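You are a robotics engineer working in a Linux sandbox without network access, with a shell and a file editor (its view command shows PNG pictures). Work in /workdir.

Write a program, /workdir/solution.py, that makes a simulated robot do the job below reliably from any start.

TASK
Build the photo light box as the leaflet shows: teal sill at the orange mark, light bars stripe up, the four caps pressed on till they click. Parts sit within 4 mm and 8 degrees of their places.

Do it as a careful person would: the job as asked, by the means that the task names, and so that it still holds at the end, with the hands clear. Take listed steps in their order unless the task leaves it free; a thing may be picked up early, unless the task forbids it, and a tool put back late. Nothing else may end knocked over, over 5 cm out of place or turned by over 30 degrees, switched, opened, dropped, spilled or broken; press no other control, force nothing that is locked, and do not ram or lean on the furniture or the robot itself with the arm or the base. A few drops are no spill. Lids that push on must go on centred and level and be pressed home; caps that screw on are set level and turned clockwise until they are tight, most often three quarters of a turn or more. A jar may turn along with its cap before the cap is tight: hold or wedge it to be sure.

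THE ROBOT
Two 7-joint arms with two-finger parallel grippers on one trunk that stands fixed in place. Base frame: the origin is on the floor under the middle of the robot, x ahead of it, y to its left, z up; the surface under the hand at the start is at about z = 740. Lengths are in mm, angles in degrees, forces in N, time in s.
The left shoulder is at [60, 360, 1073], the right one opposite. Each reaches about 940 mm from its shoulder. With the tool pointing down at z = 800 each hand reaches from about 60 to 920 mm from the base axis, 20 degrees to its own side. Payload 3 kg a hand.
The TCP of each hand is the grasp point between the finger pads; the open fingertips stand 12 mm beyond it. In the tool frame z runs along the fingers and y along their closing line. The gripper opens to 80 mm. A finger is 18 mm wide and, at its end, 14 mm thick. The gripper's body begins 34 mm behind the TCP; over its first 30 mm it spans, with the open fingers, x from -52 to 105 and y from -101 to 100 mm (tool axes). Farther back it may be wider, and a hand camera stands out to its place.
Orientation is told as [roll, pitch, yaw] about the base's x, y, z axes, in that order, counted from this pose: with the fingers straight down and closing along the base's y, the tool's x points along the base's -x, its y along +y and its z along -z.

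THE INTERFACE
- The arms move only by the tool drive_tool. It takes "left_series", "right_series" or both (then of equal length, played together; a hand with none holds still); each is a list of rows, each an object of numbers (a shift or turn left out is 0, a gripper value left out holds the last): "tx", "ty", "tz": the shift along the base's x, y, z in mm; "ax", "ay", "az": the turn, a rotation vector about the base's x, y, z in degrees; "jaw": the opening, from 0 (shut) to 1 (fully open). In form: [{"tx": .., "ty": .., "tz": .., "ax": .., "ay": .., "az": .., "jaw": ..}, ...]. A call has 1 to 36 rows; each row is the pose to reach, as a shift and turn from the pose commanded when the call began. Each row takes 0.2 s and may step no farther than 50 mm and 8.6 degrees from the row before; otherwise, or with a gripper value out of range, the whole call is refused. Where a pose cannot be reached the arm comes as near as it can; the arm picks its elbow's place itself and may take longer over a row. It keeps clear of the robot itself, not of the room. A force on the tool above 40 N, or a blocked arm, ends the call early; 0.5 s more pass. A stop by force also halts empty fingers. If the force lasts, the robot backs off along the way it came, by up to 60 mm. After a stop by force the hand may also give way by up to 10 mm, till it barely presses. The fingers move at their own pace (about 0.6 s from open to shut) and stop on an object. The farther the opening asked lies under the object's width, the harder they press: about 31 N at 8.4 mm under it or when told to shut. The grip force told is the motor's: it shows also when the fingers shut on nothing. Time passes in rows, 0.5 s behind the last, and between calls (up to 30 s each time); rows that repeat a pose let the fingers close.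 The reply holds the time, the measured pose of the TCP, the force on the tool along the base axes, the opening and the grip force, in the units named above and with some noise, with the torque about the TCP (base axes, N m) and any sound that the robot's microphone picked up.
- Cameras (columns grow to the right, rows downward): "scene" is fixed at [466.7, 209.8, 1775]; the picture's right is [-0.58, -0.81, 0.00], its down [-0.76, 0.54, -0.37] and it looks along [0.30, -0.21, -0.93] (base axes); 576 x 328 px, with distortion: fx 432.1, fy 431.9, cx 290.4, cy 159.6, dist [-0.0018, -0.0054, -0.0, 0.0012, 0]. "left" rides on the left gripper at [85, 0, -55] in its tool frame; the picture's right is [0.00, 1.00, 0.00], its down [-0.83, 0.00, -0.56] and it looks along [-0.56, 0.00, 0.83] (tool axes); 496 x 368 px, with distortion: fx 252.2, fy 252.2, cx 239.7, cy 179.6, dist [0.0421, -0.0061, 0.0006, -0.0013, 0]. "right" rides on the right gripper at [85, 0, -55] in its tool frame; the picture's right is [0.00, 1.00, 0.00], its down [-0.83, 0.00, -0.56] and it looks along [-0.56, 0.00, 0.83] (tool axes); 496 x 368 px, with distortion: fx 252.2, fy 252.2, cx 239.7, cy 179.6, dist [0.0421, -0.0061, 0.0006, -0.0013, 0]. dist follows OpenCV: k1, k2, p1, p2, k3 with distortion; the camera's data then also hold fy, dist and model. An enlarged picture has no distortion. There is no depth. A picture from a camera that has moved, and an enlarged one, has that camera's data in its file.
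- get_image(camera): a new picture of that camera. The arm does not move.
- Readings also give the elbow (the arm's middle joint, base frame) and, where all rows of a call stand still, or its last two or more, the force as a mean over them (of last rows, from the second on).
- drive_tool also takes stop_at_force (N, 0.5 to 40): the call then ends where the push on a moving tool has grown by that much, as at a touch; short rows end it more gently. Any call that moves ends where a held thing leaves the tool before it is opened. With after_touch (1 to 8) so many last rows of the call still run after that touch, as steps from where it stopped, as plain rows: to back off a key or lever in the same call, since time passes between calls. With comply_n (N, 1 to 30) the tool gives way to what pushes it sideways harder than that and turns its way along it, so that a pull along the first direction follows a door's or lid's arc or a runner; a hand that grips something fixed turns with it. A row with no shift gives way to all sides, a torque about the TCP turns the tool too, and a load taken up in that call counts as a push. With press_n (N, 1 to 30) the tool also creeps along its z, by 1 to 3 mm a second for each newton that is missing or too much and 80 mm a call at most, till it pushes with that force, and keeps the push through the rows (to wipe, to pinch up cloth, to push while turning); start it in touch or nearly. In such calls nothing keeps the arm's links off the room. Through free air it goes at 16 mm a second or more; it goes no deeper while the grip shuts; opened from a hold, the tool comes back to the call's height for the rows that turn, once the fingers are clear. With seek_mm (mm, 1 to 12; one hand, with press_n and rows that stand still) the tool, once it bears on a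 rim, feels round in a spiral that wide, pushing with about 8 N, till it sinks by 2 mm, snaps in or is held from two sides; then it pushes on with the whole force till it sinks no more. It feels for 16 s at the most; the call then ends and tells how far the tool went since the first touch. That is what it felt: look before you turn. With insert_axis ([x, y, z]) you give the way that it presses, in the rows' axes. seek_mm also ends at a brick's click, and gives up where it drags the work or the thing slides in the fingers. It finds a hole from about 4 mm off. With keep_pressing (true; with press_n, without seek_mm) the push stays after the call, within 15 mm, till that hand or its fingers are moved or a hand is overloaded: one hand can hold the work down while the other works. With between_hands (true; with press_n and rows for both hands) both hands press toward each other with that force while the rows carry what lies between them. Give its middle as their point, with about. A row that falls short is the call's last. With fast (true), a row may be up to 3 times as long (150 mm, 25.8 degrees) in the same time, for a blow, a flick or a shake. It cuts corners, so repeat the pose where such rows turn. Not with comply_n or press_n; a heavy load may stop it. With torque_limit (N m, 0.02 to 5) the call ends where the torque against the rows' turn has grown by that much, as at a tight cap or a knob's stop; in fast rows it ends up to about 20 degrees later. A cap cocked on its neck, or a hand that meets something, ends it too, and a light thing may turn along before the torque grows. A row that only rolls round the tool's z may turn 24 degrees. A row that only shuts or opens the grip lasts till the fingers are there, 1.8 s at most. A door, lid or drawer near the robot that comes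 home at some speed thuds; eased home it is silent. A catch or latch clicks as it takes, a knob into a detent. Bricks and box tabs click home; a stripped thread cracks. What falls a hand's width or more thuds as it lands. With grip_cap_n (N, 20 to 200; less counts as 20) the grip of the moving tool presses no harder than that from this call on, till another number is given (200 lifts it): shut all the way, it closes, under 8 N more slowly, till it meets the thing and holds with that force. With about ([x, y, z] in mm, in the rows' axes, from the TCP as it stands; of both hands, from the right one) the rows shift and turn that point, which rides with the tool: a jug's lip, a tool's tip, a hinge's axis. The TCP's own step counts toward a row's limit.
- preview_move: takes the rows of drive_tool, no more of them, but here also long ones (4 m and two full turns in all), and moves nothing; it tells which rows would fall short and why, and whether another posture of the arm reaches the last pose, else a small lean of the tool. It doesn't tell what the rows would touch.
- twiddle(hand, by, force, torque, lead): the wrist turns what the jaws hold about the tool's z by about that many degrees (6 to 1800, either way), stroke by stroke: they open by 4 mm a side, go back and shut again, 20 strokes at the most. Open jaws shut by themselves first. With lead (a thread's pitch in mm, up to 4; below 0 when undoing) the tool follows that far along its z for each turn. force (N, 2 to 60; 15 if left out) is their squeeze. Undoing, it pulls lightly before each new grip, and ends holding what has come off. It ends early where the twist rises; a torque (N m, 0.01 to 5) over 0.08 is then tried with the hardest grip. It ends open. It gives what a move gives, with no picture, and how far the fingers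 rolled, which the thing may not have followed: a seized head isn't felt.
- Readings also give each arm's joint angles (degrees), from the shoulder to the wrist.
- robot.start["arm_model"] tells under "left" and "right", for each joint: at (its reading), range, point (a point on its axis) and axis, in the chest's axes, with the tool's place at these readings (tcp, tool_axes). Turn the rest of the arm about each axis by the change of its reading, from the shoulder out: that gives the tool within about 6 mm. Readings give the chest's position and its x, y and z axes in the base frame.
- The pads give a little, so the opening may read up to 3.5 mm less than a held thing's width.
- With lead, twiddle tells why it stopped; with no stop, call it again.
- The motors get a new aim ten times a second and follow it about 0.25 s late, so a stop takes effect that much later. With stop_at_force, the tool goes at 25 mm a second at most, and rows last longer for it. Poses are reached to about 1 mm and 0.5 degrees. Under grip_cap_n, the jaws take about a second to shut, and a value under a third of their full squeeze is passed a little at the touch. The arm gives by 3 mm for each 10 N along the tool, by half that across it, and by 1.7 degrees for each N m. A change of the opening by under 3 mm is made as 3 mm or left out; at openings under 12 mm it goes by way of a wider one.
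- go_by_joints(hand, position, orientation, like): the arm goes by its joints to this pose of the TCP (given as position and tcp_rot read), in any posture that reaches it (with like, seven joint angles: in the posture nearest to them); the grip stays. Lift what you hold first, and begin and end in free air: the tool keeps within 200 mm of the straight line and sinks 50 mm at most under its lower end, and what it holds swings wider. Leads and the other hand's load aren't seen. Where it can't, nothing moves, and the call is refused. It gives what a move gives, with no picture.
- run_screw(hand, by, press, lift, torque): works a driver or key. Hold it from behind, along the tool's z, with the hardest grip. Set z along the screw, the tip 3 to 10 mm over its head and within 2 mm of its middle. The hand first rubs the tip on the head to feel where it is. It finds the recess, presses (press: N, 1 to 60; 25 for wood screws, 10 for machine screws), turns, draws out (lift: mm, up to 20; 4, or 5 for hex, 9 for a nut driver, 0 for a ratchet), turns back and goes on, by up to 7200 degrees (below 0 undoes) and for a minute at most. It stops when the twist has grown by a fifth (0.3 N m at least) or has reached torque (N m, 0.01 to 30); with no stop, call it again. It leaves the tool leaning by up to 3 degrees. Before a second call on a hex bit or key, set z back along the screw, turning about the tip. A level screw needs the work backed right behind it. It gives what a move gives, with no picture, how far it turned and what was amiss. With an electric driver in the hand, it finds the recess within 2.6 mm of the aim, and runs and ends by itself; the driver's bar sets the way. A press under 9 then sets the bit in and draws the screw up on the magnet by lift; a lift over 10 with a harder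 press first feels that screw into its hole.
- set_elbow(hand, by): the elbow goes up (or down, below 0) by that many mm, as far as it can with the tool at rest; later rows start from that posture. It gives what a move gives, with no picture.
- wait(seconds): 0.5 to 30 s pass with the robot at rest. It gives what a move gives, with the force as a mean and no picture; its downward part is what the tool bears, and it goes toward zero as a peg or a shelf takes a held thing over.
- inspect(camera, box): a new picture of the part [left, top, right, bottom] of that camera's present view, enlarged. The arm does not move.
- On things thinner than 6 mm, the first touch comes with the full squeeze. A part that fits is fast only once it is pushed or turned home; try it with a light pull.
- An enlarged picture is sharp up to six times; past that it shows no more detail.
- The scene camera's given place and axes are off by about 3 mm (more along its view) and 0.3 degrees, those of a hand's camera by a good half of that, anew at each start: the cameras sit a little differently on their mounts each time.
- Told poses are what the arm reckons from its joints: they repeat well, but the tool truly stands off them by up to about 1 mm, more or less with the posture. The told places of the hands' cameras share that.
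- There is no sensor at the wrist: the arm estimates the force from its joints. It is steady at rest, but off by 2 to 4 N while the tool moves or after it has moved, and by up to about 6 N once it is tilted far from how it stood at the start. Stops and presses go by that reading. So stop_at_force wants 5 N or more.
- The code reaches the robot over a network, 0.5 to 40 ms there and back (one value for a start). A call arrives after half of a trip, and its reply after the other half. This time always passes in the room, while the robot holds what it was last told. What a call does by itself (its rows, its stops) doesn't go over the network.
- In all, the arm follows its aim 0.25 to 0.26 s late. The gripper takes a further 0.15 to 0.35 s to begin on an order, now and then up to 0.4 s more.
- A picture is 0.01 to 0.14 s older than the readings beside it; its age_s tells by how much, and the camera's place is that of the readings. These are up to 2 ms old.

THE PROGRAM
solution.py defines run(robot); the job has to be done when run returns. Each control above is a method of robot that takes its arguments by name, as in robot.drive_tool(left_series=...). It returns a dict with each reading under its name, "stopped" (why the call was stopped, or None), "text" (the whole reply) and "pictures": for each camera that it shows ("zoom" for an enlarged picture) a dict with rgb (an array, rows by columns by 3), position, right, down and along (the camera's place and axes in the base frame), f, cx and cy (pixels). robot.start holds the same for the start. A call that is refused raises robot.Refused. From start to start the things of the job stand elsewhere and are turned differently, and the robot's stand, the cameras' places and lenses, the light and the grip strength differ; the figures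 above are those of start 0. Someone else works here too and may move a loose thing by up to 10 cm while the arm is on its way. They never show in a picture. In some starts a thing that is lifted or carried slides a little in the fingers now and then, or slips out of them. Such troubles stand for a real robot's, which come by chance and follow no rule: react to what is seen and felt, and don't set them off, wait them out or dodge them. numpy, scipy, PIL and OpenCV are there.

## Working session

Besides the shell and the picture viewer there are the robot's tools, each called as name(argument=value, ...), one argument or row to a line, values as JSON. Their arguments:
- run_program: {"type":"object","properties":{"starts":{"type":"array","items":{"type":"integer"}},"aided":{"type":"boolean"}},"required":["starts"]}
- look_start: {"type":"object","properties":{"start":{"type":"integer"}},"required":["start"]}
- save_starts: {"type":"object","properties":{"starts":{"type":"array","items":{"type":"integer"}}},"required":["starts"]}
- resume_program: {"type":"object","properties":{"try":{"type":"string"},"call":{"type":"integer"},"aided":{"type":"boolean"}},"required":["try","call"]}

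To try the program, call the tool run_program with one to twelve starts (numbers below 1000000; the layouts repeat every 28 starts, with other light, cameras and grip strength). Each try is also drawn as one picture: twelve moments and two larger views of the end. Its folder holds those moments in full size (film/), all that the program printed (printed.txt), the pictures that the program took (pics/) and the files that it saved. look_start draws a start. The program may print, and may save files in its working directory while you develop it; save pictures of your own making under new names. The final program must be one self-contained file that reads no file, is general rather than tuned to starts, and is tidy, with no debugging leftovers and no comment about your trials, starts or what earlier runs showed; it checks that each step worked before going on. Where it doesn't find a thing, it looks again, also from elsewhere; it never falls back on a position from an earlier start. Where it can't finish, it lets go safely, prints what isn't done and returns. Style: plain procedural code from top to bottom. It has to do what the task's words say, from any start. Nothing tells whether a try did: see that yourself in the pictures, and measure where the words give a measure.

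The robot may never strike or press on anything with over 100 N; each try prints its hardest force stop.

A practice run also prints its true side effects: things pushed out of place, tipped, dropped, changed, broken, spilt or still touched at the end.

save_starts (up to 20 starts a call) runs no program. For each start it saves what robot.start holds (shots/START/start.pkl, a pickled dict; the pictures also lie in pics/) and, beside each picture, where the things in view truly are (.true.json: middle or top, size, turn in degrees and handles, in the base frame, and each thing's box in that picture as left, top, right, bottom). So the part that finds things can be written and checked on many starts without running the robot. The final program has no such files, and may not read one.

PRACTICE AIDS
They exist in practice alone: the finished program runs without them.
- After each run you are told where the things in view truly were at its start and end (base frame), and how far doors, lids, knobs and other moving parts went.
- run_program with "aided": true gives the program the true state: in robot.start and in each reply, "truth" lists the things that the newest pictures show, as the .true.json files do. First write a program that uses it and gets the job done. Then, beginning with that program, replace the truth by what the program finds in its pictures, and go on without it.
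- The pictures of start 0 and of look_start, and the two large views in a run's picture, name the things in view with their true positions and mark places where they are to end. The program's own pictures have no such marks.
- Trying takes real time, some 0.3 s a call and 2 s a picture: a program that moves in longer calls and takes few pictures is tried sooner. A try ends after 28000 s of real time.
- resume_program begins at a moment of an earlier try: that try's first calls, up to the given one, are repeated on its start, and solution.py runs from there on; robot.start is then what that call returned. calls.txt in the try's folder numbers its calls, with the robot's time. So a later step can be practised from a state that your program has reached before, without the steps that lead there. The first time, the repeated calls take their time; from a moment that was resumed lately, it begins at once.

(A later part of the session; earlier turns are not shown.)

```bash
cd /workdir && cat src/g_build.py
```

```text
# ---------------------------------------------------------------- measuring a part from close by

def landmarks(part):
    """A few points on the part that a picture of it should show."""
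    if part.kind == "post" and part.place is not None:
        return put(part.at, corners([block(9, 9, (SHOULDER - 15, SHOULDER)), block(4, 4, (POST_LENGTH,) * 2)]))
    return put(part.at, corners(KINDS[part.kind].solids))


def look(hand, part, margin=8):
    return picture(hand, [part], landmarks(part), margin)


def measure(part, views, spread, search):
    """The part's pose from pictures of it, and the share of its edges that agree."""
    pivot = pose((0 if part.kind in SLABS else KINDS[part.kind].grip_height) * UP)
    return fit(views, KINDS[part.kind].outline, part.at, spread, search, pivot)


def near_tip(part):
    """The tip of the held part that is nearest to the hand's camera."""
    return max(KINDS[part.kind].tips, key=lambda tip: put(part.in_hand, tip)[0])


def upper_corner(part):
    return near_tip(part) + 2 * KINDS[part.kind].solids[0][1][2] * UP


def swung(hand, angle):
    """Where the held part is if it has swung by that angle between the pads."""
    return tool(hand) @ pose(PAD * UP, (0, angle, 0)) @ pose(-PAD * UP) @ S.held.in_hand


def measure_in_hand(hand, swings=(0,)):
    """Finds how the held part sits between the pads: as before, or slid down and swung by about these angles.

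    Tells whether that was clearly seen. A plate shows only its edge here, so it is not looked for at other angles.
    """
    part, kind, post = S.held, KINDS[S.held.kind], S.held.kind == "post"
    guesses = [raised(swung(hand, swing), -slide) for slide in ((1, 6, 12) if post else (2, 8)) for swing in swings]
    views = [picture(hand, [part], np.vstack([corners(moved(T, kind.solids)) for T in guesses]), 9)]
    if part.kind in SLABS:
        views.append(picture(hand, [part], put(guesses[0], [near_tip(part), upper_corner(part)]), 8))
    elif post:
        views.append(picture(hand, [part], np.array(guesses)[:, :3, 3], 22))
    elif part.kind == "roof":
        views.append(picture(hand, [part], corners(moved(guesses[0], kind.solids[1:])), 9))
    views = [dict(view, faint=post) for view in views]
    T, pivot = views[0]["tool"], inv(part.in_hand) @ pose(PAD * UP)
    pivot = pose(pivot[:3, 3], (0, 0, yaw_of(pivot)))
    spin = 1.5 if part.kind == "roof" else 0.3
    snug = (0.9, 0.3, 0.6, 0.4, 0.4, spin) if part.kind in SLABS else (0.3, 0.3, 0.3, 0.4, 0.4, spin)
    wide = (1, 0.4, 6, 0.4, 0.4 if part.kind in SLABS else 5, spin)
    at, support = fit(views, kind.outline, T @ part.in_hand, snug, snug, pivot)
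    slid, better = max((fit(views, kind.outline, guess, wide, wide, pivot) for guess in guesses), key=lambda f: f[1])
    if max(support, better) < 0.45 and len(swings) < 4 and part.kind not in SLABS:
        return measure_in_hand(hand, range(-40, 41, 10))
    if max(support, better) > 0.3:
        part.in_hand = inv(T) @ (slid if better > support + (0.04 if post else 0.1) else at)
    return max(support, better) > 0.5


def follow_slide(hand, slides=(0,)):
    """Finds by which of these amounts the held plate has slid down, and tells whether it still hangs level.

    Its foot is hard to see over the box, so this goes by its upper corner or, where that does not show, its upper edge.
    """
    part, corner = S.held, upper_corner(S.held)
    poses = [raised(tool(hand) @ part.in_hand, -slide) for slide in slides]
    view = picture(hand, [part], np.array([put(T, corner) for T in poses]), 7)
    end = fixed([line(corner - (0, 1.2, 0), corner + (0, 1.2, 0), 20)])
    seen = np.minimum([fit([view], end, T, (0.4, 0.3, 0.4, 0, 0, 0))[1] for T in poses], 0.6)
    if seen.max() > 0.45:
        part.in_hand = inv(tool(hand)) @ poses[seen.argmax()]
        return True
    top = fixed([rectangle(69.45, 1.5, corner[2], (100, 20), 0.4)])
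    view = picture(hand, [part], put(poses[0], [corner * (0.72, 1, 1)]), 11)
    at, support = fit([view], top, poses[0], (0.2, 0.3, 0.2, 0, 10, 0), (0, 0.5, 0, 0, 20, 0),
                      pose(put(inv(part.in_hand), PAD * UP)))
    return support > 0.4 and abs(turn_of(inv(poses[0]) @ at)[1]) < 6


def squared_up(in_hand, name):
    """How a part that stands so between the open pads will sit once they have shut on it."""
    pads, across = pose(PAD * UP), in_hand[1, :3]
    is_round = (KINDS[name].turns == 24 or name == "roof") and abs(across[2]) < 0.7
    flat_side = unit(across * ((1, 1, 0) if is_round else np.abs(across) == np.abs(across).max()))
    turn = np.degrees(np.cross(in_hand[:3, :3] @ flat_side, (0, 1, 0)))
    in_hand = pads @ pose(turn=turn) @ inv(pads) @ in_hand
    return pose((0, -(in_hand @ KINDS[name].solids[0][0])[1, 3], 0)) @ in_hand


# ---------------------------------------------------------------- taking a part and letting go of it

def close_in(hand, goal, out=UP, bite=20):
    """Brings the open fingers round what they are to take; tells whether they got there."""
    go_to(hand, raised(goal, bite + 25, out), 20)
    follow(hand, [raised(goal, bite, out)], 20)
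    align(hand, raised(goal, bite, out), [PAD * UP], 0.6)
    stopped = shift(hand, goal[:3, 3] - tool(hand)[:3, 3], 4, stop_at_force=10)
    return not stopped or norm((goal - tool(hand))[:3, 3]) < 2.5


def reach_for(hand, part, reach, out, width):
    """Looks at the part from close by, twice, and brings the fingers round it."""
    if S.busy == hand and twisted(hand):
        park(hand)
    set_opening(hand, width)
    stand = raised(part.at @ reach, 60, out)
    travel(hand, viewpoint(hand, stand, landmarks(part), [part], part.at if part.kind in SLABS else None))
    first = look(hand, part, 10)
    at, support = measure(part, [first], part.spread, part.spread)
    if support < 0.45:
        raise missing(part)
    part.at = at
    if not close_in(hand, at @ reach, out, 32 if part.kind in PANELS else 20):
        raise missing(part)
    second, spread = look(hand, part), np.r_[1.5, 1.5, 1.5, part.spread[3:] / 6]
    if measure(part, [second], spread, spread)[1] < 0.3:
        raise missing(part)
    part.at = part.origin = measure(part, [first, second], spread, spread)[0]


def take(hand, part):
    """Shuts the fingers on the part between them and lifts it a little. Two plates at once are put back."""
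    set_opening(hand, 0)
    part.in_hand = squared_up(inv(tool(hand)) @ part.at, part.kind)
    S.held, part.place, width = part, None, thickness(part, part.in_hand)
    if holding(hand) and opening(hand) <= width + 6 and not shift(hand, 30 * UP, 4, stop_at_force=25):
        if width > 4 or opening(hand) < width + 1.3:
            return
        lower(hand, 32, 6)
    let_go(hand)
    raise missing(part)


def fetch(plan):
    hand, part = plan.hand, plan.part
    part.at = part.at @ plan.pick_turn
    out = way_out(part.at @ plan.way.pads)
    reach_for(hand, part, grip_of(plan.way, plan.skew), out, open_width(part.kind, plan.skew))
    take(hand, part)
    if not measure_in_hand(hand) and part.kind in SLABS:
        grip_afresh(plan)
    if part.kind in PANELS and tilt_of(part.at) < 10:
        lean_inward(hand)


def lean_inward(hand):
    """Leans the held panel's top toward the robot, so that it cannot topple off the far side of its tray."""
    at = tool(hand) @ S.held.in_hand
    lean = pose(turn=(8 * np.sign(at[:3, 1] @ at[:3, 3]), 0, 0))
    follow(hand, [at @ lean @ inv(S.held.in_hand)], 8)


def let_go(hand):
    part, S.held = S.held, None
    part.at = tool(hand) @ part.in_hand
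    set_opening(hand, max(open_width(part.kind), opening(hand) + 8))


def lower(hand, depth, force):
    """Goes straight down by that much, slowly at both ends; tells whether something stopped it."""
    start = tool(hand)
    slow = np.arange(1, min(depth, 9), 1.0)
    end = np.arange(depth, max(depth - 7, slow.max(initial=0)), -1.0)[::-1]
    depths = np.r_[slow, np.arange(slow.max(initial=0) + 4, end.min(initial=depth), 4.0), end]
    return drive(hand, [raised(start, -d) for d in depths], stop_at_force=force)


def set_down(hand, at):
    """Sets the held part down at that pose, away from the box, and lets go of it."""
    part = S.held
    travel(hand, raised(at, 35) @ inv(part.in_hand))
    lower(hand, 38, 6)
    let_go(hand)
    part.origin, part.lost = at, True
    shift(hand, 70 * UP, 10)


def drag(plan):
    """Draws a part along under a fingertip."""
    hand, part = plan.hand, plan.part
    set_opening(hand, plan.opening)
    travel(hand, raised(plan.tool, 50))
    follow(hand, [raised(plan.tool, 12)], 15)
    part.lost = True
    if lower(hand, 22, 6):
        low = raised(tool(hand), -5)
        drive(hand, [low] * 2 + between(low, pose(plan.by) @ low, 6))
        part.at = part.origin = pose(plan.by) @ part.at
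    shift(hand, 60 * UP, 10)


def grip_afresh(plan):
    """Stands the held plate on a tray, lets it settle between the fingers and takes it as planned."""
    hand, part, reach = plan.hand, plan.part, grip_of(plan.way)
    spot, cost = free_spot(hand, part, [reach, inv(part.in_hand)], room=30)
    if not np.isfinite(cost):
        return
    travel(hand, raised(spot, 45) @ inv(part.in_hand))
    lower(hand, 50, 6)
    part.at, S.held = spot, None
    for _ in range(3):
        spot = part.at
        set_opening(hand, 11)
        follow(hand, [spot @ reach], 8)
        align(hand, spot @ reach, [PAD * UP], 1)
        set_opening(hand, 0)
        at, support = measure(part, [look(hand, part, 25)], (12, 1, 1, 0.5, 0.2, 0.5), (25, 1.5, 1, 0, 0, 0))
        part.at = spot @ pose(((inv(spot) @ at)[0, 3] * (support > 0.45), 0, 0))
        if norm((part.at - spot)[:3, 3]) < 3:
            break
    take(hand, part)
    measure_in_hand(hand)


# ---------------------------------------------------------------- getting a fallen plate or beam back

def meeting(giver, held, taken):
    """Where to hold a part for the other hand, so that both tools lean alike toward each other; and what it costs."""
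    at, a, b = np.eye(4), held[:3, 2], taken[:3, 2]
    at[:3, :3] = Rotation.align_vectors([unit(np.array([0.3, 0, -1])), (0, -SIDE[giver], 0)],
                                        [unit(a + b), unit(a - b)])[0].as_matrix()
    middle = np.r_[np.clip(S.base.at[0, 3], 450, 660), np.clip(S.held.origin[1, 3], -120, 120), TABLE + 310]
    at[:3, 3] = middle - put(at, (held + taken)[:3, 3] / 2)
    hand = PALM + finger_solids(50)
    gap = gaps(*arm_boxes(giver, (at @ held)[None], hand), moved(at @ taken, hand))[0]
    cost = strain(giver, (at @ held)[None], (0,))[0] + strain(other_hand(giver), (at @ taken)[None], (0,))[0]
    return at, cost - a @ b + (30 - gap) / 5 if gap > 8 else np.inf


def withdraw(hand):
    set_opening(hand, 45)
    shift(hand, -70 * tool(hand)[:3, 2], 12)
    park(hand)


def hand_over(grips):
    """Passes the held part to the other hand, which takes it with the best of these grips."""
    giver, taker, part, held = S.busy, other_hand(S.busy), S.held, inv(S.held.in_hand)
    grip = min(grips, key=lambda grip: meeting(giver, held, grip)[1])
    at, cost = meeting(giver, held, grip)
    if not np.isfinite(cost):
        raise Trouble(f"the hands cannot turn the {part.kind} over")
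    travel(giver, at @ held)
    part.at, width = tool(giver) @ part.in_hand, thickness(part, inv(grip)) + 24
    set_opening(taker, width)
    go_to(taker, max((part.at @ grip @ pose((0, 45 * s, -80)) for s in SIGNS), key=lambda T: T[2, 3] - T[0, 3]))
    rest()
    views, spread = [look(taker, part, 40)], (8, 1, 8, 1 if part.kind in SLABS else 8, 6, 1)
    fits = [fit(views, KINDS[part.kind].outline, swung(giver, swing), spread, spread, held @ pose(PAD * UP))
            for swing in range(-40, 41, 10)]
    at, support = max(fits, key=lambda f: f[1] - norm(turn_of(inv(part.at) @ f[0])) / 200)
    if support > 0.45:
        part.at, part.in_hand = at, inv(tool(giver)) @ at
    if norm(turn_of(part.in_hand @ held)) > 12:
        raise Trouble(f"the {part.kind} has swung in the fingers")
    follow(taker, [part.at @ grip @ pose(-45 * UP)], 20)
    if not drive(taker, between(tool(taker), part.at @ grip, 5, True), stop_at_force=14):
        set_opening(taker, 0)
    if opening(taker) > width - 12 or not holding(taker, inv(grip)):
        raise Trouble(f"the {taker} hand did not get hold of the {part.kind}")
    part.in_hand, S.busy = squared_up(inv(tool(taker)) @ part.at, part.kind), taker
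    withdraw(giver)


def same_poses(name):
    """The turns of a plate or a beam that leave it as it was."""
    middle = KINDS[name].solids[0][0]
    turns = [(0, 0, 0), (0, 0, 180)] + [(180, 0, 0), (0, 180, 0)] * (name != "bar")
    return [middle @ pose(turn=turn) @ inv(middle) for turn in turns]


def turn_upright(hand):
    """Has the other hand hold the part by an end or a corner and roll it, and takes it back by its upper side."""
    part, half = S.held, KINDS[S.held.kind].solids[0][1]
    ends = [grip_of(SimpleNamespace(pads=frame @ pose((s * (length - 16), 0, height - 10 - 6 * abs(s))), lean=45 * s))
            for frame, (length, width, height) in sides_of(part.kind) if width == half.min() and height == half.max()
            for s in (SIGNS if length > 20 else (0,))]
    uppers = [turn @ pose(KINDS[part.kind].grip_height * UP) @ DOWN @ pose(-PAD * UP) for turn in same_poses(part.kind)]
    if S.busy == hand:
        hand_over([min(ends, key=lambda end: meeting(hand, inv(part.in_hand), end)[1] + min(
            meeting(other_hand(hand), end, grip)[1] for grip in uppers))])
    hand_over(uppers)


def salvage(plan):
    """Takes a plate or a beam as it lies."""
    hand, part, way = plan.hand, plan.part, plan.way
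    reach_for(hand, part, grip_of(way), way_out(part.at @ way.pads), way.opening)
    if way.rise > 2:
        set_opening(hand, 0)
        shift(hand, way.rise * UP, 2, stop_at_force=25)
        pads = way.edge @ pose((PAD_TIP - way.depth - 2) * UP)
        part.at = tool(hand) @ inv(grip_of(SimpleNamespace(pads=pads, lean=way.lean)))
    take(hand, part)


def stand_up(plan):
    """Gets a salvaged part upright between the fingers; a plate is then taken afresh, a beam is to be put down."""
    hand, part = plan.hand, plan.part
    if not plan.way.upright:
        turn_upright(hand)
    plan.way.upright = True
    part.in_hand = max((part.in_hand @ turn for turn in same_poses(part.kind)), key=lambda T: np.trace(T @ DOWN))
    part.at = tool(hand) @ part.in_hand
    if part.kind in SLABS:
        grip_afresh(plan.then)
        S.plan = plan.then
    else:
        plan.spot = free_spot(hand, part, [inv(part.in_hand)])[0]


# ---------------------------------------------------------------- the base

def working_spot():
    """Where between the trays the hands reach the base well."""
    room = part_solids([S.base]) + [solid for name, tray in S.trays.items()
                                    for solid in moved(tray, [block(TRAYS[name]["x"], TRAYS[name]["y"], (-8, 20))])]
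    shifts = put(S.bench, [(x, y, 0) for x in range(-200, 151, 5) for y in range(-100, 101, 5)]) - S.bench[:3, 3]
    cost = 0.02 * norm(shifts) ** 2
    for name, weight in (("rail", 2), ("bar", 1)):
        away = S.base.at[:3, 3] + shifts - S.shoulder[nearest_hand(tray_middle(name))]
        cost += weight * np.maximum(norm(away[:, :2]) - 690, 0) ** 2
    for by in shifts[np.argsort(cost)]:
        at, way = pose(by) @ S.base.at, np.array([[pose(t * by + 16 * UP) @ S.base.at] for t in (0.3, 0.6, 1)])
        along = put(inv(S.bench) @ at, corners([block(95, 95, 0)]))[:, 0]
        if not by.any() or (gaps(way, np.array([[95.0, 95, 16]]), room).min() > 12
                            and along.min() > S.front - 20 and along.max() < S.back + 15):
            return at
    return S.base.at


def measure_base(hand, turn=3):
    """Measures the base anew; gives its pose as this hand sees it from where it stands."""
    at, support = measure(S.base, [look(hand, S.base)], (2, 2, 1.5, 0.3, 0.3, 0.5), (6, 6, 2, 0, 0, turn))
    if support < 0.4:
        raise missing(S.base)
    S.base.at = flat(at[:3, 3], yaw_of(at))
    return at


def draw_base_near():
    """Slides the bare base by its peg to where both hands can work on it."""
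    way = (working_spot() - S.base.at)[:3, 3]
    if norm(way) < 15:
        return
    hand = nearest_hand(S.base.at[:3, 3])
    ways = ways_to_hold(hand, "base")
    facing = spun(heading(hand, S.base.at[:3, 3]) - yaw_of(S.base.at))
    tools = np.array([facing @ grip_of(way) for way in ways])
    cost = strain(hand, S.base.at @ tools, (0, 60)) + crowding(hand, S.base, S.base.at @ tools, (0,))
    if not np.isfinite(cost.min()):
        return
    reach = tools[(cost + [way.cost for way in ways]).argmin()]
    set_opening(hand, 26)
    travel(hand, raised(S.base.at @ reach, 90))
    measure_base(hand)
    if not close_in(hand, S.base.at @ reach):
        raise missing(S.base)
    set_opening(hand, 0)
    if opening(hand) < 5:
        raise missing(S.base)
    shift(hand, 3 * UP, 2)
    start = tool(hand)[:3, 3]
    for _ in range(4):
        if not shift(hand, start + way - tool(hand)[:3, 3], 2.5, stop_at_force=16):
            break
    S.base.at = pose((tool(hand)[:3, 3] - start) * (1, 1, 0)) @ S.base.at
    set_opening(hand, 26)
    shift(hand, 120 * UP, 25)
    rest()
    measure_base(hand, turn=10)


# ---------------------------------------------------------------- putting a part in its place

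NUDGES = [(0, 0, 0), (0, 0, 0), (0.8, 0.6, 0), (-0.8, -0.6, 0), (0.8, -0.6, 0), (-0.8, 0.6, 0)]


def measure_placed(hand, parts, near):
    """Measures parts of the box anew, from two sides."""
    points, views = np.vstack([landmarks(part) for part in parts]), []
    for shun in (False, True):
        travel(hand, viewpoint(hand, near, points, parts, shun=tool(hand) if shun else None))
        rest()
        views.append([look(hand, part) for part in parts])
    for part, both in zip(parts, zip(*views)):
        at, support = measure(part, both, (2, 2, 1.5, 0.5, 0.5, 1), (4, 4, 2, 0, 0, 1.5 * (part.kind in BEAMS)))
        if support < 0.3:
            raise missing(S.base)
        part.at = at


def measure_opening(hand):
    """Looks at the rails and bars between which the roof is to go."""
    over = drawn_in(hand, flat(S.base.at[:3, 3], heading(hand, S.base.at[:3, 3])) @ pose((-30, 0, 290)) @ DOWN)
    travel(hand, over)
    set_opening(hand, 80)
    measure_placed(hand, placed(*BEAMS), over)


def find_place(hand, name, place, hover):
    """Looks at what the part is to meet and gives its place in the room."""
    if name == "roof":
        beams = placed(*BEAMS)
        errors = [inv(S.base.at @ beam.place) @ beam.at for beam in beams]
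        off = sum(error[1, 3] * beam.at[:3, 1] for error, beam in zip(errors, beams)) / 2
        return pose(off * (1, 1, 0)) @ S.base.at @ spun(np.mean([yaw_of(e) for e in errors])) @ place
    if name in ("plinth", "post"):
        rim = put(S.base.at @ pose(place[:3, 3] * (1, 1, 0)), SOCKET_EDGES[:, :3] - (PITCH, PITCH, 0))
        rim = rim if name == "post" else put(S.base.at, all_round(SOCKET_EDGES)[::4, :3])
        travel(hand, viewpoint(hand, hover, rim, [S.base]))
        rest()
        base = measure_base(hand)
        if name == "plinth":
            return S.base.at @ place
        guess = base @ pose((place[0, 3] - PITCH, place[1, 3] - PITCH, 0))
        at, support = fit([picture(hand, [S.base], rim, 12)], fixed([SOCKET_EDGES]), guess, (1.5, 1.5, 0, 0, 0, 0),
                          (2, 2, 0, 0, 0, 0))
        mouth = put(at if support > 0.6 else guess, (PITCH, PITCH, DECK))
        return flat(mouth - SOCKET_DEPTH * UP, yaw_of(base @ place))
    posts = [min(placed("post"), key=lambda post: norm(post.place[:2, 3] - tip[:2]))
             for tip in put(place, KINDS[name].tips)]
    measure_placed(hand, posts, hover)
    seen = np.array([put(post.at, SHOULDER * UP) for post in posts])
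    meant = np.array([put(S.base.at @ post.place, SHOULDER * UP) for post in posts])
    a, b = meant - meant.mean(0), seen - seen.mean(0)
    turn = np.degrees(np.arctan2(np.cross(a, b)[:, 2].sum(), dot(a[:, :2], b[:, :2]).sum()))
    return flat(seen.mean(0), turn) @ pose(-meant.mean(0)) @ S.base.at @ place


def heights_over(hand, target):
    """How high the held part's tips still are over their places."""
    return put(inv(target) @ tool(hand) @ S.held.in_hand, KINDS[S.held.kind].tips)[:, 2]


def press_cap(hand, target):
    """Pushes on till the cap is heard to snap, or bears a firm push at its full depth."""
    before = S.now[hand + "_force"][2]
    for _ in range(14):
        if any("snap" in sound or "click" in sound for sound in S.heard):
            return True
        if S.now[hand + "_force"][2] - min(before, 0) > 28 or drive(hand, [raised(tool(hand), -1.5)] * 2):
            break
    return heights_over(hand, target).mean() < 0.3


def insert(plan, target):
    """Lowers the held part from over its place into it; tells whether it went all the way."""
    hand, part, name = plan.hand, plan.part, plan.part.kind
    if name in SLABS and not follow_slide(hand, np.arange(0, 18, 1.5)) and plan.tries < 3:
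        return False
    tips = put(part.in_hand, KINDS[name].tips)
    if name in SLABS:
        align(hand, raised(target, ENTRY[name] + 32) @ inv(part.in_hand), tips, 0.5)
        if lower(hand, 28, 7):
            return False
    align(hand, raised(target, ENTRY[name] + 4) @ inv(part.in_hand), tips, 0.3)
    if name in SLABS:
        lower(hand, 19, 8)
        if plan.tries < 4 and not follow_slide(hand):
            return False
    S.heard = []
    for force in (8, 13):
        lower(hand, heights_over(hand, target).mean() + (0 if plan.fall else 3) - plan.fall, force)
        if not plan.fall + 2.5 < heights_over(hand, target).mean() < ENTRY[name] - (1 if name == "cap" else 3):
            break
    if name == "cap":
        if heights_over(hand, target).mean() > 4.5:
            act("drive_tool", **{hand + "_series": [{}] * 2}, press_n=12, seek_mm=3, insert_axis=[0, 0, -1])
        return heights_over(hand, target).mean() < 4.5 and press_cap(hand, target)
    may_fall = 15 if name in SLABS else dict(post=18, roof=2.5).get(name, 4)
    return heights_over(hand, target).mean() < plan.fall + may_fall


def in_place(hand, part):
    """Whether a part that was let go is seen where it belongs, from here or from farther off."""
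    for again in (False, True):
        if again:
            travel(hand, viewpoint(hand, raised(tool(hand), 30), landmarks(part), [part],
                                   part.at if part.kind in SLABS else None))
        rest()
        at, support = measure(part, [look(hand, part)], (2, 2, 2, 1, 1, 1), (2, 2, 4, 1, 1, 1))
        off = norm(put(at, KINDS[part.kind].tips) - put(part.at, KINDS[part.kind].tips)).max()
        if support > (0.42 if part.kind in SLABS else 0.55) and off < 4 + 3 * again:
            return True
    return False


def seat(plan):
    hand, part, name = plan.hand, plan.part, plan.part.kind
    nudge, before = NUDGES[plan.tries % len(NUDGES)], part.in_hand
    plan.tries += 1
    target = find_place(hand, name, plan.place, raised(S.base.at @ plan.place, hover_height(name)) @ inv(before))
    aim = target @ pose(nudge)
    aside = (-0.3, 0.3)[plan.tries % 2] * (S.base.at - aim)[:3, 3] * (1, 1, 0) * (name == "post")
    travel(hand, drawn_in(hand, pose(aside) @ raised(aim, hover_height(name)) @ inv(before)))
    if name not in SLABS:
        measure_in_hand(hand, (0, -8, 8) if plan.tries > 1 else (0,))
    if norm(turn_of(inv(before) @ part.in_hand)) > 12:
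        raise Trouble(f"the {name} has swung in the fingers")
    if not insert(plan, aim):
        shift(hand, (hover_height(name) - heights_over(hand, target).mean()) * UP, 8)
        if name in SLABS:
            grip_afresh(plan)
        raise Trouble(f"the {name} did not go in")
    let_go(hand)
    part.at, part.place = target, plan.place
    shift(hand, 70 * UP, 15)
    if not in_place(hand, part):
        part.place = None
        raise missing(part)
```

```bash
cd /workdir && cat dev/hooks.py dev/x8.py dev/x15.py dev/x16.py dev/force.py dev/lt4.py; ls runs | tail -30; ls runs/073_start301 | head -50
```

```text
# ======== dev hooks
import pickle, time, sys, os, traceback
np.set_printoptions(precision=2, suppress=True, linewidth=200)
DEV=SimpleNamespace(n=0, calls=0, save=1, truth=[])
_fit=fit
NAME=dict(base='light box base',plinth='show plinth',post='grooved post',backdrop='backdrop panel',diffuser='diffuser panel',sill='front sill',rail='side rail',bar='light bar',cap='corner cap',roof='diffuser roof')
CZ=dict(base=22,plinth=11,post=79.5,backdrop=52.5,diffuser=52.5,sill=14,rail=4,bar=5,cap=7,roof=13)
_print=print
def log(*a,**k):
    with open('log.txt','a') as f: _print(*a,file=f,**k)
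def print(*a,**k):
    log('PRINT',*a); _print(DEV.calls,*[str(x)[:130] for x in a],**k)
def slim(v): return dict({k:x for k,x in v.items() if isinstance(k,str)},image=v['image'].astype(np.uint8))
def state(): return dict({k:v for k,v in vars(S).items() if k not in('robot','now','lens')},plan=None)
def draw_fit(views,outline,T):
    ims=[]
    for v in views:
        im=np.clip(v['image'],0,255).astype(np.uint8).copy()
        p=edge_points(v,outline,T)
        if len(p['pixels']):
            o,cl=nearest_edges(p,0.4); ok=cl*np.exp(-0.5*(o/(1.8*max(0.5,0.12*p['scale'])))**2)>0.4
            for u,k in zip(p['pixels'],ok): cv2.circle(im,(int(round(u[0]*16)),int(round(u[1]*16))),14,(0,255,0) if k else (255,0,255),-1,cv2.LINE_AA,4)
        ims.append(im)
    return np.hstack([i[:min(len(j) for j in ims)] for i in ims])[...,::-1]
def fit(views, outline, guess, spread, search=None, pivot=np.eye(4)):
    T,s=_fit(views,outline,guess,spread,search,pivot)
    fr=sys._getframe(1); fr=fr.f_back if fr.f_code.co_name.startswith('<') else fr
    who=fr.f_code.co_name
    if who=='best_fit' or (who=='follow_slide' and s<0.3 and len(fr.f_locals['slides'])>1): return T,s
    DEV.n+=1; c=inv(guess@pivot)@T@pivot
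    log(f'  fit{DEV.n} {who} sup {s:.2f} at {T[:3,3]} d {c[:3,3]} {turn_of(c)}')
    if DEV.save:
        cv2.imwrite(f'fit{DEV.n:03d}.jpg',draw_fit(views,outline,T))
        pickle.dump(dict(views=[slim(v) for v in views],guess=guess,spread=spread,search=search,who=who,T=T,held=S.held,piv=pivot,kind=[k for k in KINDS if KINDS[k].outline is outline]),open(f'fit{DEV.n:03d}.pkl','wb')) if DEV.save==2 else None
    return T,s
_act=act
def act(name, **a):
    DEV.calls+=1; r=_act(name,**a)
    if 'left_position' in r and name not in('inspect','get_image'):
        open('joints.txt','a').write(f"{DEV.calls} {name} "+' '.join(f"{r[h+'_position']} {r[h+'_tcp_rot']} {r[h+'_joint angles']} {r[h+'_force']} {r[h+'_grip_width']}" for h in HANDS if h==S.busy)+'\n')
    if r.get('stopped'): log('  STOP',DEV.calls,r['stopped'].split('; the commanded')[0])
    if 'truth' in r and name in('inspect','get_image'):
        tr=r['truth']; tr=tr['things'] if isinstance(tr,dict) else tr; DEV.truth+=tr
        open('truth.txt','a').write(f"{DEV.calls} fit{DEV.n+1} t{r.get('time')} held {S.held.kind if S.held else None}: "+'; '.join(f"{t['name']} {t['centre']} {t['yaw']} {t['tilt']}" for t in tr)+'\n')
    DEV.text=r['text']
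    for l in r['text'].split('\n') if name!='preview_move' else ():
        if any(w in l for w in('sound','click','thud','short','heard')): log('  TEXT',DEV.calls,l)
    return r
def checkpoint(tag):
    d=state(); d['lens']={h:dict(slim(v),image=np.zeros(v['image'].shape,np.uint8)) for h,v in S.lens.items()}
    pickle.dump(d,open(f'state_{DEV.calls}.pkl','wb')); log('== checkpoint',tag,'call',DEV.calls,'t',S.now['time'])
def restore(robot,path):
    vars(S).update(pickle.load(open(path,'rb'))); S.robot=robot; S.now=robot.start
    DEV.calls=int(path.split('_')[-1][:-4])
    if 'left_position' not in S.now: rest()
_fetch=fetch
def fetch(plan):
    log('PLAN' if plan.place is not None else 'SHIFT',plan.part.kind,plan.hand,round(plan.cost,1),plan.way.lean,plan.way.pads[:3,3],plan.skew,getattr(plan,'fall',0)); _fetch(plan)
_lower=lower
def lower(hand,depth,force):
    r=_lower(hand,depth,force)
    if getattr(DEV,'aim',None) is not None and S.held: log('   lowered',put(inv(DEV.aim)@tool(hand)@S.held.in_hand,KINDS[S.held.kind].tips).ravel(),S.now[hand+'_force'])
    return r
_insert=insert
def insert(plan,aim):
    DEV.aim=aim
    try:
        ok=_insert(plan,aim)
        if not ok: picture(plan.hand,[],put(tool(plan.hand)@plan.part.in_hand,KINDS[plan.part.kind].tips),25); log('   MISS',DEV.calls)
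        return ok
    finally: DEV.aim=None
_install=install
def install(name):
    _install(name); checkpoint(name)
_looks_at=looks_at
def looks_at(*a):
    r=_looks_at(*a); DEV.looks.append((a,[[slim(v) for v in vs] for vs in r])); return r
_find_again=find_again
def find_again(part):
    DEV.looks=[]; DEV.truth=[]; before=pickle.dumps((state(),part)); c=DEV.calls; t=time.time(); checkpoint('lost '+part.kind)
    try: _find_again(part); m=put(part.at,CZ[part.kind]*UP); tr=min([u for u in DEV.truth if u['name']==NAME[part.kind]],key=lambda u:norm(u['centre']-m),default=None); log('FOUND',part.kind,m,'tilt',round(tilt_of(part.at)),f'{time.time()-t:.0f}s',tr and ('err',m-tr['centre'],tr['tilt'])); checkpoint('found '+part.kind)
    finally: pickle.dump(dict(before=before,looks=DEV.looks,truth=DEV.truth,found=None if part.lost else part.at),open(f'lost_{c}_{part.kind}.pkl','wb'))
job=_run=run
def run(robot):
    try: job(robot)
    except Exception as e:
        log(traceback.format_exc()); _print('CRASH',repr(e))
        act('get_image',camera='scene')
        for h in HANDS: act('get_image',camera=h)
_salvage=salvage
def salvage(plan):
    w=plan.way; T=plan.part.at@grip_of(w)
    log('GRAB',plan.part.kind,plan.hand,f'cost {plan.cost:.0f} skew {w.skew} lean {w.lean} depth {w.depth} rise {w.rise:.0f} upright {w.upright} open {w.opening:.0f} tooltilt {180-tilt_of(T):.0f} edge',(plan.part.at@w.edge)[:3,3],'call',DEV.calls); _salvage(plan)
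_stand_up=stand_up
def stand_up(plan):
    _stand_up(plan); log('SALVAGED',DEV.calls)
_hand_over=hand_over
def hand_over(grip):
    log('HANDOVER',S.busy,DEV.calls); _hand_over(grip); log('  handed',opening(S.busy))
_choose=choose
def choose(parts,place):
    t=time.time()
    try: return _choose(parts,place)
    finally:
        if time.time()-t>5: log(f'  choose took {time.time()-t:.0f}s')

_drag=drag
def drag(plan):
    log('DRAG',plan.part.kind,plan.hand,'by',plan.by,'open',plan.opening,'tooltilt',round(180-tilt_of(plan.tool)),'call',DEV.calls); _drag(plan)
_shortfall=shortfall
def shortfall(hand,stops,laps):
    DEV.text=''; r=_shortfall(hand,stops,laps)
    if r or len(stops)==4: log('  PREVIEW',DEV.calls,hand,len(stops),'laps',laps,'tilts',round(180-tilt_of(tool(hand))),round(180-tilt_of(stops[-1])),DEV.text[:170])
    return r
DEV.save=1
def job(robot):
    t=robot.wait(seconds=0.5)['time']; best=None
    for l in open('/workdir/dev/resume.txt').read().strip().split('\n'):
        path,n=l.split(); path='/workdir/runs/'+path
        d=os.path.dirname(path); c=int(path.split('_')[-1][:-4])
        tc=float([x for x in open(d+'/calls.txt') if x.split()[0]==str(c)][0].split()[1])
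        if best is None or abs(tc+1-t)<best[0]: best=(abs(tc+1-t),path,int(n),c)
    log('RESUME',best); restore(robot,best[1]); DEV.calls+=1; rest()
    if placed('post') and open_places('post'): STEPS['plinth']=[]
    last=[n for n in STEPS for _ in open_places(n)][:best[2]][-1]
    for n in list(STEPS)[list(STEPS).index(last)+1:]: STEPS[n]=[]
    try: build()
    except Trouble as t: print('GAVE UP',t); log('== gave up',DEV.calls); return
    park_both(); print('END')
DEV.save=1
DEV.save=1; DEV.odds=dict(plinth=0.9,sill=0.5,rail=0.35,bar=0.35,cap=0.45,roof=0.9); DEV.rows=(6,26)
_persist=persist
def persist(step,*arguments):
    for S.attempt in range(5):
        try:
            if S.attempt: back_off()
            if S.base and S.base.lost: find_base_again()
            return step(*arguments)
        except Stuck:
            log('PRINT stuck',DEV.calls); checkpoint('stuck'); raise
        except Trouble as trouble:
            log('PRINT again',DEV.calls,trouble); last=trouble
    log('PRINT GAVE UP',arguments[:1],DEV.calls); checkpoint('gave up')
    raise last
DEV.arm=None; DEV.rng=None; DEV.times={}; DEV.odds={}; DEV.seed=0; DEV.rows=(2,16)
_act2=act
def act(name,**a):
    key=S.busy and S.busy+'_series'
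    if DEV.arm is not None and name=='drive_tool' and S.held and list(a)==[key] and len(a[key])>3 and 'tx' in a[key][0]:
        rows=a[key]; k=DEV.arm
        if k>=len(rows): DEV.arm-=len(rows); return _act2(name,**a)
        DEV.arm=None; rows=rows[:k+2]
        for r in rows[max(k-3,0):]: r['jaw']=min(1,(KINDS[S.held.kind].width+6)/80)
        _act2(name,**{key:rows}); log('FORCED DROP',S.held.kind,k,DEV.calls)
        return _act2(name,**{key:[dict(jaw=0)]*2})
    return _act2(name,**a)
_seat2=seat
def seat(plan):
    if DEV.rng is None: DEV.rng=np.random.default_rng(int(abs(S.base.at[0,3]*1000))%100000+DEV.seed)
    p=plan.part
    if getattr(p,'dropped',0)<DEV.times.get(p.kind,1) and DEV.rng.random()<DEV.odds.get(p.kind,0):
        p.dropped=getattr(p,'dropped',0)+1; DEV.arm=int(DEV.rng.integers(*DEV.rows))
    try: _seat2(plan)
    finally: DEV.arm=None
exec(open('/workdir/dev/grab_test.py').read().split("if __name__")[0])
for f in sys.argv[1:]:
    d=pickle.load(open(f,'rb')); st,part=pickle.loads(d['before']); vars(S).update(st); part.lost=True
    for p in S.parts:
        if p.kind==part.kind and norm((p.at-part.at)[:3,3])<1e-6: part=p; p.lost=True
    (near,*_),vs=d['looks'][0]; views=[dict(v,image=v['image'].astype(np.float32)) for v in vs[0]]; t=time.time(); out=[]
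    for colour,mark in marks_of(part.kind):
        for T in rough_poses(part,views,near,130,colour,mark):
            U,m=best_fit(part,views,T); out.append(f"{colour[0]} {m:.2f} {put(U,KINDS[part.kind].solids[0][0][:3,3]).round().astype(int)} t{tilt_of(U):.0f}")
    print(f[5:20],'|'.join(out),f'{time.time()-t:.0f}s',flush=True)
064_start1014
064_start1027
065_start1027
066_start1014
067_start1014
068_start1014
069_start0
069_start9
070_start1014
071_start2000
071_start2001
071_start2002
071_start2003
071_start2004
071_start2005
071_start2006
071_start2007
071_start2008
071_start2009
071_start2010
071_start2011
072_start2002
073_start300
073_start301
073_start302
073_start303
073_start304
073_start305
073_start306
073_start307
calls.txt
film
film.png
fit001.jpg
fit002.jpg
fit003.jpg
fit004.jpg
fit005.jpg
fit006.jpg
fit007.jpg
fit008.jpg
fit009.jpg
fit010.jpg
fit011.jpg
fit012.jpg
fit013.jpg
fit014.jpg
fit015.jpg
fit016.jpg
fit017.jpg
fit018.jpg
fit019.jpg
fit020.jpg
fit021.jpg
fit022.jpg
fit023.jpg
fit024.jpg
fit025.jpg
fit026.jpg
fit027.jpg
fit028.jpg
fit029.jpg
fit030.jpg
fit031.jpg
fit032.jpg
fit033.jpg
fit034.jpg
fit035.jpg
fit036.jpg
fit037.jpg
fit038.jpg
fit039.jpg
fit040.jpg
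fit041.jpg
fit042.jpg
fit043.jpg
fit044.jpg
fit045.jpg
fit046.jpg
fit047.jpg
```

```bash
cd /workdir && cat runs/073_start301/printed.txt | cut -c1-220 | tail -40; echo ----; cat runs/073_start302/printed.txt | cut -c1-220 | tail -30; ls runs/073_start302
```

```text
583 Stopped, as the hands cannot turn the sill over. Not yet in place: sill, rail, bar, cap, roof.
----
1048 Stopped, as no hand can get at the cap. Not yet in place: cap, roof.
calls.txt
film
film.png
fit001.jpg
fit002.jpg
fit003.jpg
fit004.jpg
fit005.jpg
fit006.jpg
fit007.jpg
fit008.jpg
fit009.jpg
fit010.jpg
fit011.jpg
fit012.jpg
fit013.jpg
fit014.jpg
fit015.jpg
fit016.jpg
fit017.jpg
fit018.jpg
fit019.jpg
fit020.jpg
fit021.jpg
fit022.jpg
fit023.jpg
fit024.jpg
fit025.jpg
fit026.jpg
fit027.jpg
fit028.jpg
fit029.jpg
fit030.jpg
fit031.jpg
fit032.jpg
fit033.jpg
fit034.jpg
fit035.jpg
fit036.jpg
fit037.jpg
fit038.jpg
fit039.jpg
fit040.jpg
fit041.jpg
fit042.jpg
fit043.jpg
fit044.jpg
fit045.jpg
fit046.jpg
fit047.jpg
fit048.jpg
fit049.jpg
fit050.jpg
fit051.jpg
fit052.jpg
fit053.jpg
fit054.jpg
fit055.jpg
fit056.jpg
fit057.jpg
fit058.jpg
fit059.jpg
fit060.jpg
fit061.jpg
fit062.jpg
fit063.jpg
fit064.jpg
fit065.jpg
fit066.jpg
fit067.jpg
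fit068.jpg
fit069.jpg
fit070.jpg
fit071.jpg
fit072.jpg
fit073.jpg
fit074.jpg
fit075.jpg
fit076.jpg
fit077.jpg
fit078.jpg
fit079.jpg
fit080.jpg
fit081.jpg
fit082.jpg
fit083.jpg
fit084.jpg
fit085.jpg
fit086.jpg
fit087.jpg
fit088.jpg
fit089.jpg
fit090.jpg
fit091.jpg
fit092.jpg
fit093.jpg
fit094.jpg
fit095.jpg
fit096.jpg
fit097.jpg
fit098.jpg
fit099.jpg
fit100.jpg
fit101.jpg
fit102.jpg
fit103.jpg
fit104.jpg
fit105.jpg
fit106.jpg
fit107.jpg
fit108.jpg
fit109.jpg
fit110.jpg
fit111.jpg
fit112.jpg
fit113.jpg
fit114.jpg
fit115.jpg
fit116.jpg
fit117.jpg
fit118.jpg
fit119.jpg
fit120.jpg
fit121.jpg
fit122.jpg
fit123.jpg
fit124.jpg
fit125.jpg
fit126.jpg
fit127.jpg
fit128.jpg
fit129.jpg
fit130.jpg
fit131.jpg
fit132.jpg
fit133.jpg
fit134.jpg
fit135.jpg
fit136.jpg
fit137.jpg
fit138.jpg
fit139.jpg
fit140.jpg
fit141.jpg
fit142.jpg
fit143.jpg
fit144.jpg
fit145.jpg
fit146.jpg
fit147.jpg
fit148.jpg
fit149.jpg
fit150.jpg
fit151.jpg
fit152.jpg
fit153.jpg
fit154.jpg
fit155.jpg
fit156.jpg
fit157.jpg
fit158.jpg
fit159.jpg
fit160.jpg
fit161.jpg
fit162.jpg
fit163.jpg
fit164.jpg
fit165.jpg
fit166.jpg
fit167.jpg
fit168.jpg
fit169.jpg
fit170.jpg
fit171.jpg
fit172.jpg
fit173.jpg
fit174.jpg
fit175.jpg
fit176.jpg
fit177.jpg
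fit178.jpg
fit179.jpg
fit180.jpg
fit181.jpg
fit182.jpg
fit183.jpg
fit184.jpg
fit185.jpg
fit186.jpg
fit187.jpg
fit188.jpg
fit189.jpg
fit190.jpg
fit191.jpg
fit192.jpg
fit193.jpg
fit194.jpg
fit195.jpg
fit196.jpg
fit197.jpg
fit198.jpg
fit199.jpg
fit200.jpg
fit201.jpg
fit202.jpg
fit203.jpg
fit204.jpg
fit205.jpg
fit206.jpg
fit207.jpg
fit208.jpg
fit209.jpg
fit210.jpg
fit211.jpg
fit212.jpg
fit213.jpg
fit214.jpg
fit215.jpg
fit216.jpg
fit217.jpg
fit218.jpg
fit219.jpg
fit220.jpg
fit221.jpg
fit222.jpg
fit223.jpg
fit224.jpg
fit225.jpg
fit226.jpg
fit227.jpg
fit228.jpg
fit229.jpg
fit230.jpg
fit231.jpg
fit232.jpg
fit233.jpg
fit234.jpg
fit235.jpg
fit236.jpg
fit237.jpg
fit238.jpg
fit239.jpg
fit240.jpg
fit241.jpg
fit242.jpg
fit243.jpg
fit244.jpg
fit245.jpg
fit246.jpg
fit247.jpg
fit248.jpg
fit249.jpg
fit250.jpg
fit251.jpg
fit252.jpg
fit253.jpg
fit254.jpg
fit255.jpg
fit256.jpg
fit257.jpg
fit258.jpg
fit259.jpg
fit260.jpg
fit261.jpg
fit262.jpg
fit263.jpg
fit264.jpg
fit265.jpg
fit266.jpg
fit267.jpg
fit268.jpg
fit269.jpg
fit270.jpg
fit271.jpg
fit272.jpg
fit273.jpg
fit274.jpg
fit275.jpg
fit276.jpg
fit277.jpg
fit278.jpg
fit279.jpg
fit280.jpg
fit281.jpg
fit282.jpg
fit283.jpg
fit284.jpg
fit285.jpg
fit286.jpg
fit287.jpg
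fit288.jpg
joints.txt
log.txt
lost_1021_cap.pkl
lost_114_plinth.pkl
lost_462_sill.pkl
lost_722_cap.pkl
lost_806_cap.pkl
lost_852_cap.pkl
lost_902_cap.pkl
lost_991_cap.pkl
pics
printed.txt
solution.py
state_1021.pkl
state_1048.pkl
state_114.pkl
state_148.pkl
state_179.pkl
state_211.pkl
state_250.pkl
state_283.pkl
state_314.pkl
state_359.pkl
state_400.pkl
state_442.pkl
state_462.pkl
state_496.pkl
state_535.pkl
state_567.pkl
state_603.pkl
state_638.pkl
state_670.pkl
state_704.pkl
state_722.pkl
state_753.pkl
state_788.pkl
state_806.pkl
state_834.pkl
state_852.pkl
state_883.pkl
state_902.pkl
state_933.pkl
state_970.pkl
state_991.pkl
truth.txt
```

```bash
cd /workdir && grep -v "^  fit" runs/073_start301/log.txt | tail -30 | cut -c1-220; echo; grep -v "^  fit" runs/073_start302/log.txt | tail -30 | cut -c1-220; tail -5 runs/073_start302/truth.txt | cut -c1-900; cat dev/grab_test.py | head -30
```

```text
  STOP 443 stopped in row 11 (left hand): the force on the tool changed by as much as was asked
== checkpoint lost sill call 445 t 576.6
FOUND sill [586.34  47.18 749.19] tilt 93 74s ('err', array([0.34, 0.18, 0.19]), 90)
== checkpoint found sill call 479 t 615.6
  choose took 48s
DRAG sill right by [37.22 25.28  0.  ] open 0 tooltilt 18 call 479
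  STOP 486 stopped in row 11 (right hand): the force on the tool changed by as much as was asked
== checkpoint lost sill call 488 t 663.6
FOUND sill [616.2   67.47 750.3 ] tilt 88 51s ('err', array([0.2 , 0.47, 1.3 ]), 90)
== checkpoint found sill call 523 t 706.8
  choose took 26s
DRAG sill left by [-43.96  -9.63   0.  ] open 0 tooltilt 0 call 523
  STOP 528 stopped in row 11 (left hand): the force on the tool changed by as much as was asked
== checkpoint lost sill call 530 t 744.6
FOUND sill [584.26  60.41 750.36] tilt 91 93s ('err', array([0.26, 1.41, 1.36]), 90)
== checkpoint found sill call 564 t 783.8
  choose took 20s
GRAB sill right cost 53 skew -5 lean 20 depth 3 rise -0 upright False open 40 tooltilt 21 edge [569.05  49.89 751.98] call 564
HANDOVER right 577
PRINT again 577 the hands cannot turn the sill over
HANDOVER right 579
PRINT again 579 the hands cannot turn the sill over
HANDOVER right 581
PRINT again 581 the hands cannot turn the sill over
HANDOVER right 583
PRINT again 583 the hands cannot turn the sill over
PRINT GAVE UP ('sill',) 583
== checkpoint gave up call 583 t 835.2
PRINT Stopped, as the hands cannot turn the sill over. Not yet in place: sill, rail, bar, cap, roof.
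  STOP 586 stopped in row 20 (right hand): the force on the tool changed by as much as was asked

SHIFT cap right 35.8 -90 [-6.  0.  7.] 0 0
  STOP 850 stopped in row 20 (right hand): the force on the tool changed by as much as was asked
== checkpoint lost cap call 852 t 1116.5
FOUND cap [ 707.4  -212.47  757.69] tilt 90 44s ('err', array([-0.6 ,  0.53,  0.69]), 90)
== checkpoint found cap call 883 t 1152.5
SHIFT cap right 9.0 -45 [-6.36  0.   13.36] 0 0
  STOP 900 stopped in row 20 (right hand): the force on the tool changed by as much as was asked
== checkpoint lost cap call 902 t 1196.6
FOUND cap [ 710.58 -212.44  755.3 ] tilt 1 46s ('err', array([-0.42,  0.56,  0.3 ]), 0)
== checkpoint found cap call 933 t 1236.7
PLAN cap right 6.4 -10 [ 0.    0.   11.52] 0 0
  STOP 961 stopped in row 15 (right hand): the force on the tool changed by as much as was asked
   lowered [ 0.23 -0.16  1.86] [-0.9, 1.9, 2.5]
  TEXT 966 heard: snap
== checkpoint cap call 970 t 1290.5
PLAN cap right 6.5 10 [ 0.    0.   11.52] 0 0
  TEXT 987 heard: thud
FORCED DROP cap 18 987
PRINT again 988 the cap slipped out of the fingers
== checkpoint lost cap call 991 t 1321.9
FOUND cap [581.95  69.19 787.51] tilt 90 27s ('err', array([  -1.05,  146.19, -115.49]), 0)
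== checkpoint found cap call 1021 t 1357.5
  choose took 9s
== checkpoint lost cap call 1021 t 1357.5
FOUND cap [568.69  75.52 780.58] tilt 71 36s ('err', array([ -14.31,  152.52, -122.42]), 0)
== checkpoint found cap call 1048 t 1398.6
  choose took 13s
PRINT stuck 1048
== checkpoint stuck call 1048 t 1398.6
PRINT Stopped, as no hand can get at the cap. Not yet in place: cap, roof.
1038 fit289 tNone held None: light box base [653.0, 3.0, 762.0] -86.0 0; show plinth [653.0, 3.0, 783.0] -121.0 0; grooved post [583.0, -77.0, 826.0] -86.0 0; grooved post [573.0, 73.0, 826.0] -86.0 0; grooved post [723.0, 82.0, 826.0] -86.0 0; grooved post [733.0, -67.0, 826.0] -86.0 0; backdrop panel [728.0, 8.0, 824.0] 94.0 0; diffuser panel [649.0, 78.0, 824.0] -176.0 0; diffuser panel [658.0, -72.0, 824.0] -176.0 0; front sill [578.0, -2.0, 786.0] 94.0 0; side rail [648.0, 77.0, 882.0] -176.0 0; light bar [578.0, -2.0, 891.0] -86.0 0; side rail [658.0, -72.0, 882.0] -176.0 0; light bar [728.0, 7.0, 891.0] -86.0 0; diffuser roof [729.0, -331.0, 761.0] -87.0 0; corner cap [583.0, -77.0, 903.0] -63.0 0
1042 fit289 tNone held None: light box base [653.0, 3.0, 762.0] -86.0 0; show plinth [653.0, 3.0, 783.0] -121.0 0; grooved post [583.0, -77.0, 826.0] -86.0 0; grooved post [573.0, 73.0, 826.0] -86.0 0; grooved post [723.0, 82.0, 826.0] -86.0 0; grooved post [733.0, -67.0, 826.0] -86.0 0; backdrop panel [728.0, 8.0, 824.0] 94.0 0; diffuser panel [649.0, 78.0, 824.0] -176.0 0; diffuser panel [658.0, -72.0, 824.0] -176.0 0; front sill [578.0, -2.0, 786.0] 94.0 0; side rail [648.0, 77.0, 882.0] -176.0 0; light bar [578.0, -2.0, 891.0] -86.0 0; side rail [658.0, -72.0, 882.0] -176.0 0; light bar [728.0, 7.0, 891.0] -86.0 0; diffuser roof [729.0, -331.0, 761.0] -87.0 0; corner cap [583.0, -77.0, 903.0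] -63.0 0
1043 fit289 tNone held None: light box base [653.0, 3.0, 762.0] -86.0 0; show plinth [653.0, 3.0, 783.0] -121.0 0; grooved post [583.0, -77.0, 826.0] -86.0 0; grooved post [573.0, 73.0, 826.0] -86.0 0; grooved post [723.0, 82.0, 826.0] -86.0 0; grooved post [733.0, -67.0, 826.0] -86.0 0; backdrop panel [728.0, 8.0, 824.0] 94.0 0; diffuser panel [649.0, 78.0, 824.0] -176.0 0; diffuser panel [658.0, -72.0, 824.0] -176.0 0; front sill [578.0, -2.0, 786.0] 94.0 0; side rail [648.0, 77.0, 882.0] -176.0 0; light bar [578.0, -2.0, 891.0] -86.0 0; side rail [658.0, -72.0, 882.0] -176.0 0; light bar [728.0, 7.0, 891.0] -86.0 0; diffuser roof [729.0, -331.0, 761.0] -87.0 0; corner cap [583.0, -77.0, 903.0] -63.0 0
1047 fit289 tNone held None: light box base [653.0, 3.0, 762.0] -86.0 0; show plinth [653.0, 3.0, 783.0] -121.0 0; grooved post [583.0, -77.0, 826.0] -86.0 0; grooved post [573.0, 73.0, 826.0] -86.0 0; grooved post [723.0, 82.0, 826.0] -86.0 0; grooved post [733.0, -67.0, 826.0] -86.0 0; backdrop panel [728.0, 8.0, 824.0] 94.0 0; diffuser panel [649.0, 78.0, 824.0] -176.0 0; diffuser panel [658.0, -72.0, 824.0] -176.0 0; front sill [578.0, -2.0, 786.0] 94.0 0; side rail [648.0, 77.0, 882.0] -176.0 0; light bar [578.0, -2.0, 891.0] -86.0 0; side rail [658.0, -72.0, 882.0] -176.0 0; light bar [728.0, 7.0, 891.0] -86.0 0; diffuser roof [729.0, -331.0, 761.0] -87.0 0; corner cap [583.0, -77.0, 903.0] -63.0 0
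1048 fit289 tNone held None: light box base [653.0, 3.0, 762.0] -86.0 0; show plinth [653.0, 3.0, 783.0] -121.0 0; grooved post [583.0, -77.0, 826.0] -86.0 0; grooved post [573.0, 73.0, 826.0] -86.0 0; grooved post [723.0, 82.0, 826.0] -86.0 0; grooved post [733.0, -67.0, 826.0] -86.0 0; backdrop panel [728.0, 8.0, 824.0] 94.0 0; diffuser panel [649.0, 78.0, 824.0] -176.0 0; diffuser panel [658.0, -72.0, 824.0] -176.0 0; front sill [578.0, -2.0, 786.0] 94.0 0; side rail [648.0, 77.0, 882.0] -176.0 0; light bar [578.0, -2.0, 891.0] -86.0 0; side rail [658.0, -72.0, 882.0] -176.0 0; light bar [728.0, 7.0, 891.0] -86.0 0; diffuser roof [729.0, -331.0, 761.0] -87.0 0; corner cap [583.0, -77.0, 903.0] -63.0 0
exec(open('/workdir/dev/errs.py').read().split('def truths')[0])
import time
def show(plan):
    if not np.isfinite(plan.cost): return 'none'
    w=plan.way; T=plan.part.at@grip_of(w)
    return f'{plan.action.__name__} {getattr(plan,"skew",0)} {plan.hand} cost {plan.cost:.0f} lean {w.lean} '+(f'skew {w.skew} depth {w.depth} rise {w.rise:.0f} upright {w.upright} open {w.opening:.0f}' if hasattr(w,'depth') else '')+f' tooltilt {180-tilt_of(T):.0f}'
def load_state(f):
    vars(S).update(pickle.load(open(f,'rb'))); S.now={}; S.busy=None; S.attempt=0
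    for h in HANDS:
        T=parking(h); S.now[h+'_position']=T[:3,3]; S.now[h+'_tcp_rot']=[0,0,15*SIDE[h]]; S.now[h+'_grip_width']=80
if __name__=='__main__':
  for f in sys.argv[1:]:
    load_state(f)
    name,places=next((n,p) for n,p in STEPS if len(placed(n))<len(p) and any(q.spread[0]==3 for q in loose(n)))
    part=[q for q in loose(name) if q.spread[0]==3][0]; place=sorted(places,key=lambda place:-norm((S.base.at@place)[:2,3]))[len(placed(name))]
    t=time.time()
    try: r=show(choose([part],place))
    except Trouble as e: r=str(e)
    print(f,name,f'tilt {tilt_of(part.at):.0f}',r,f'{time.time()-t:.0f}s',flush=True)
```

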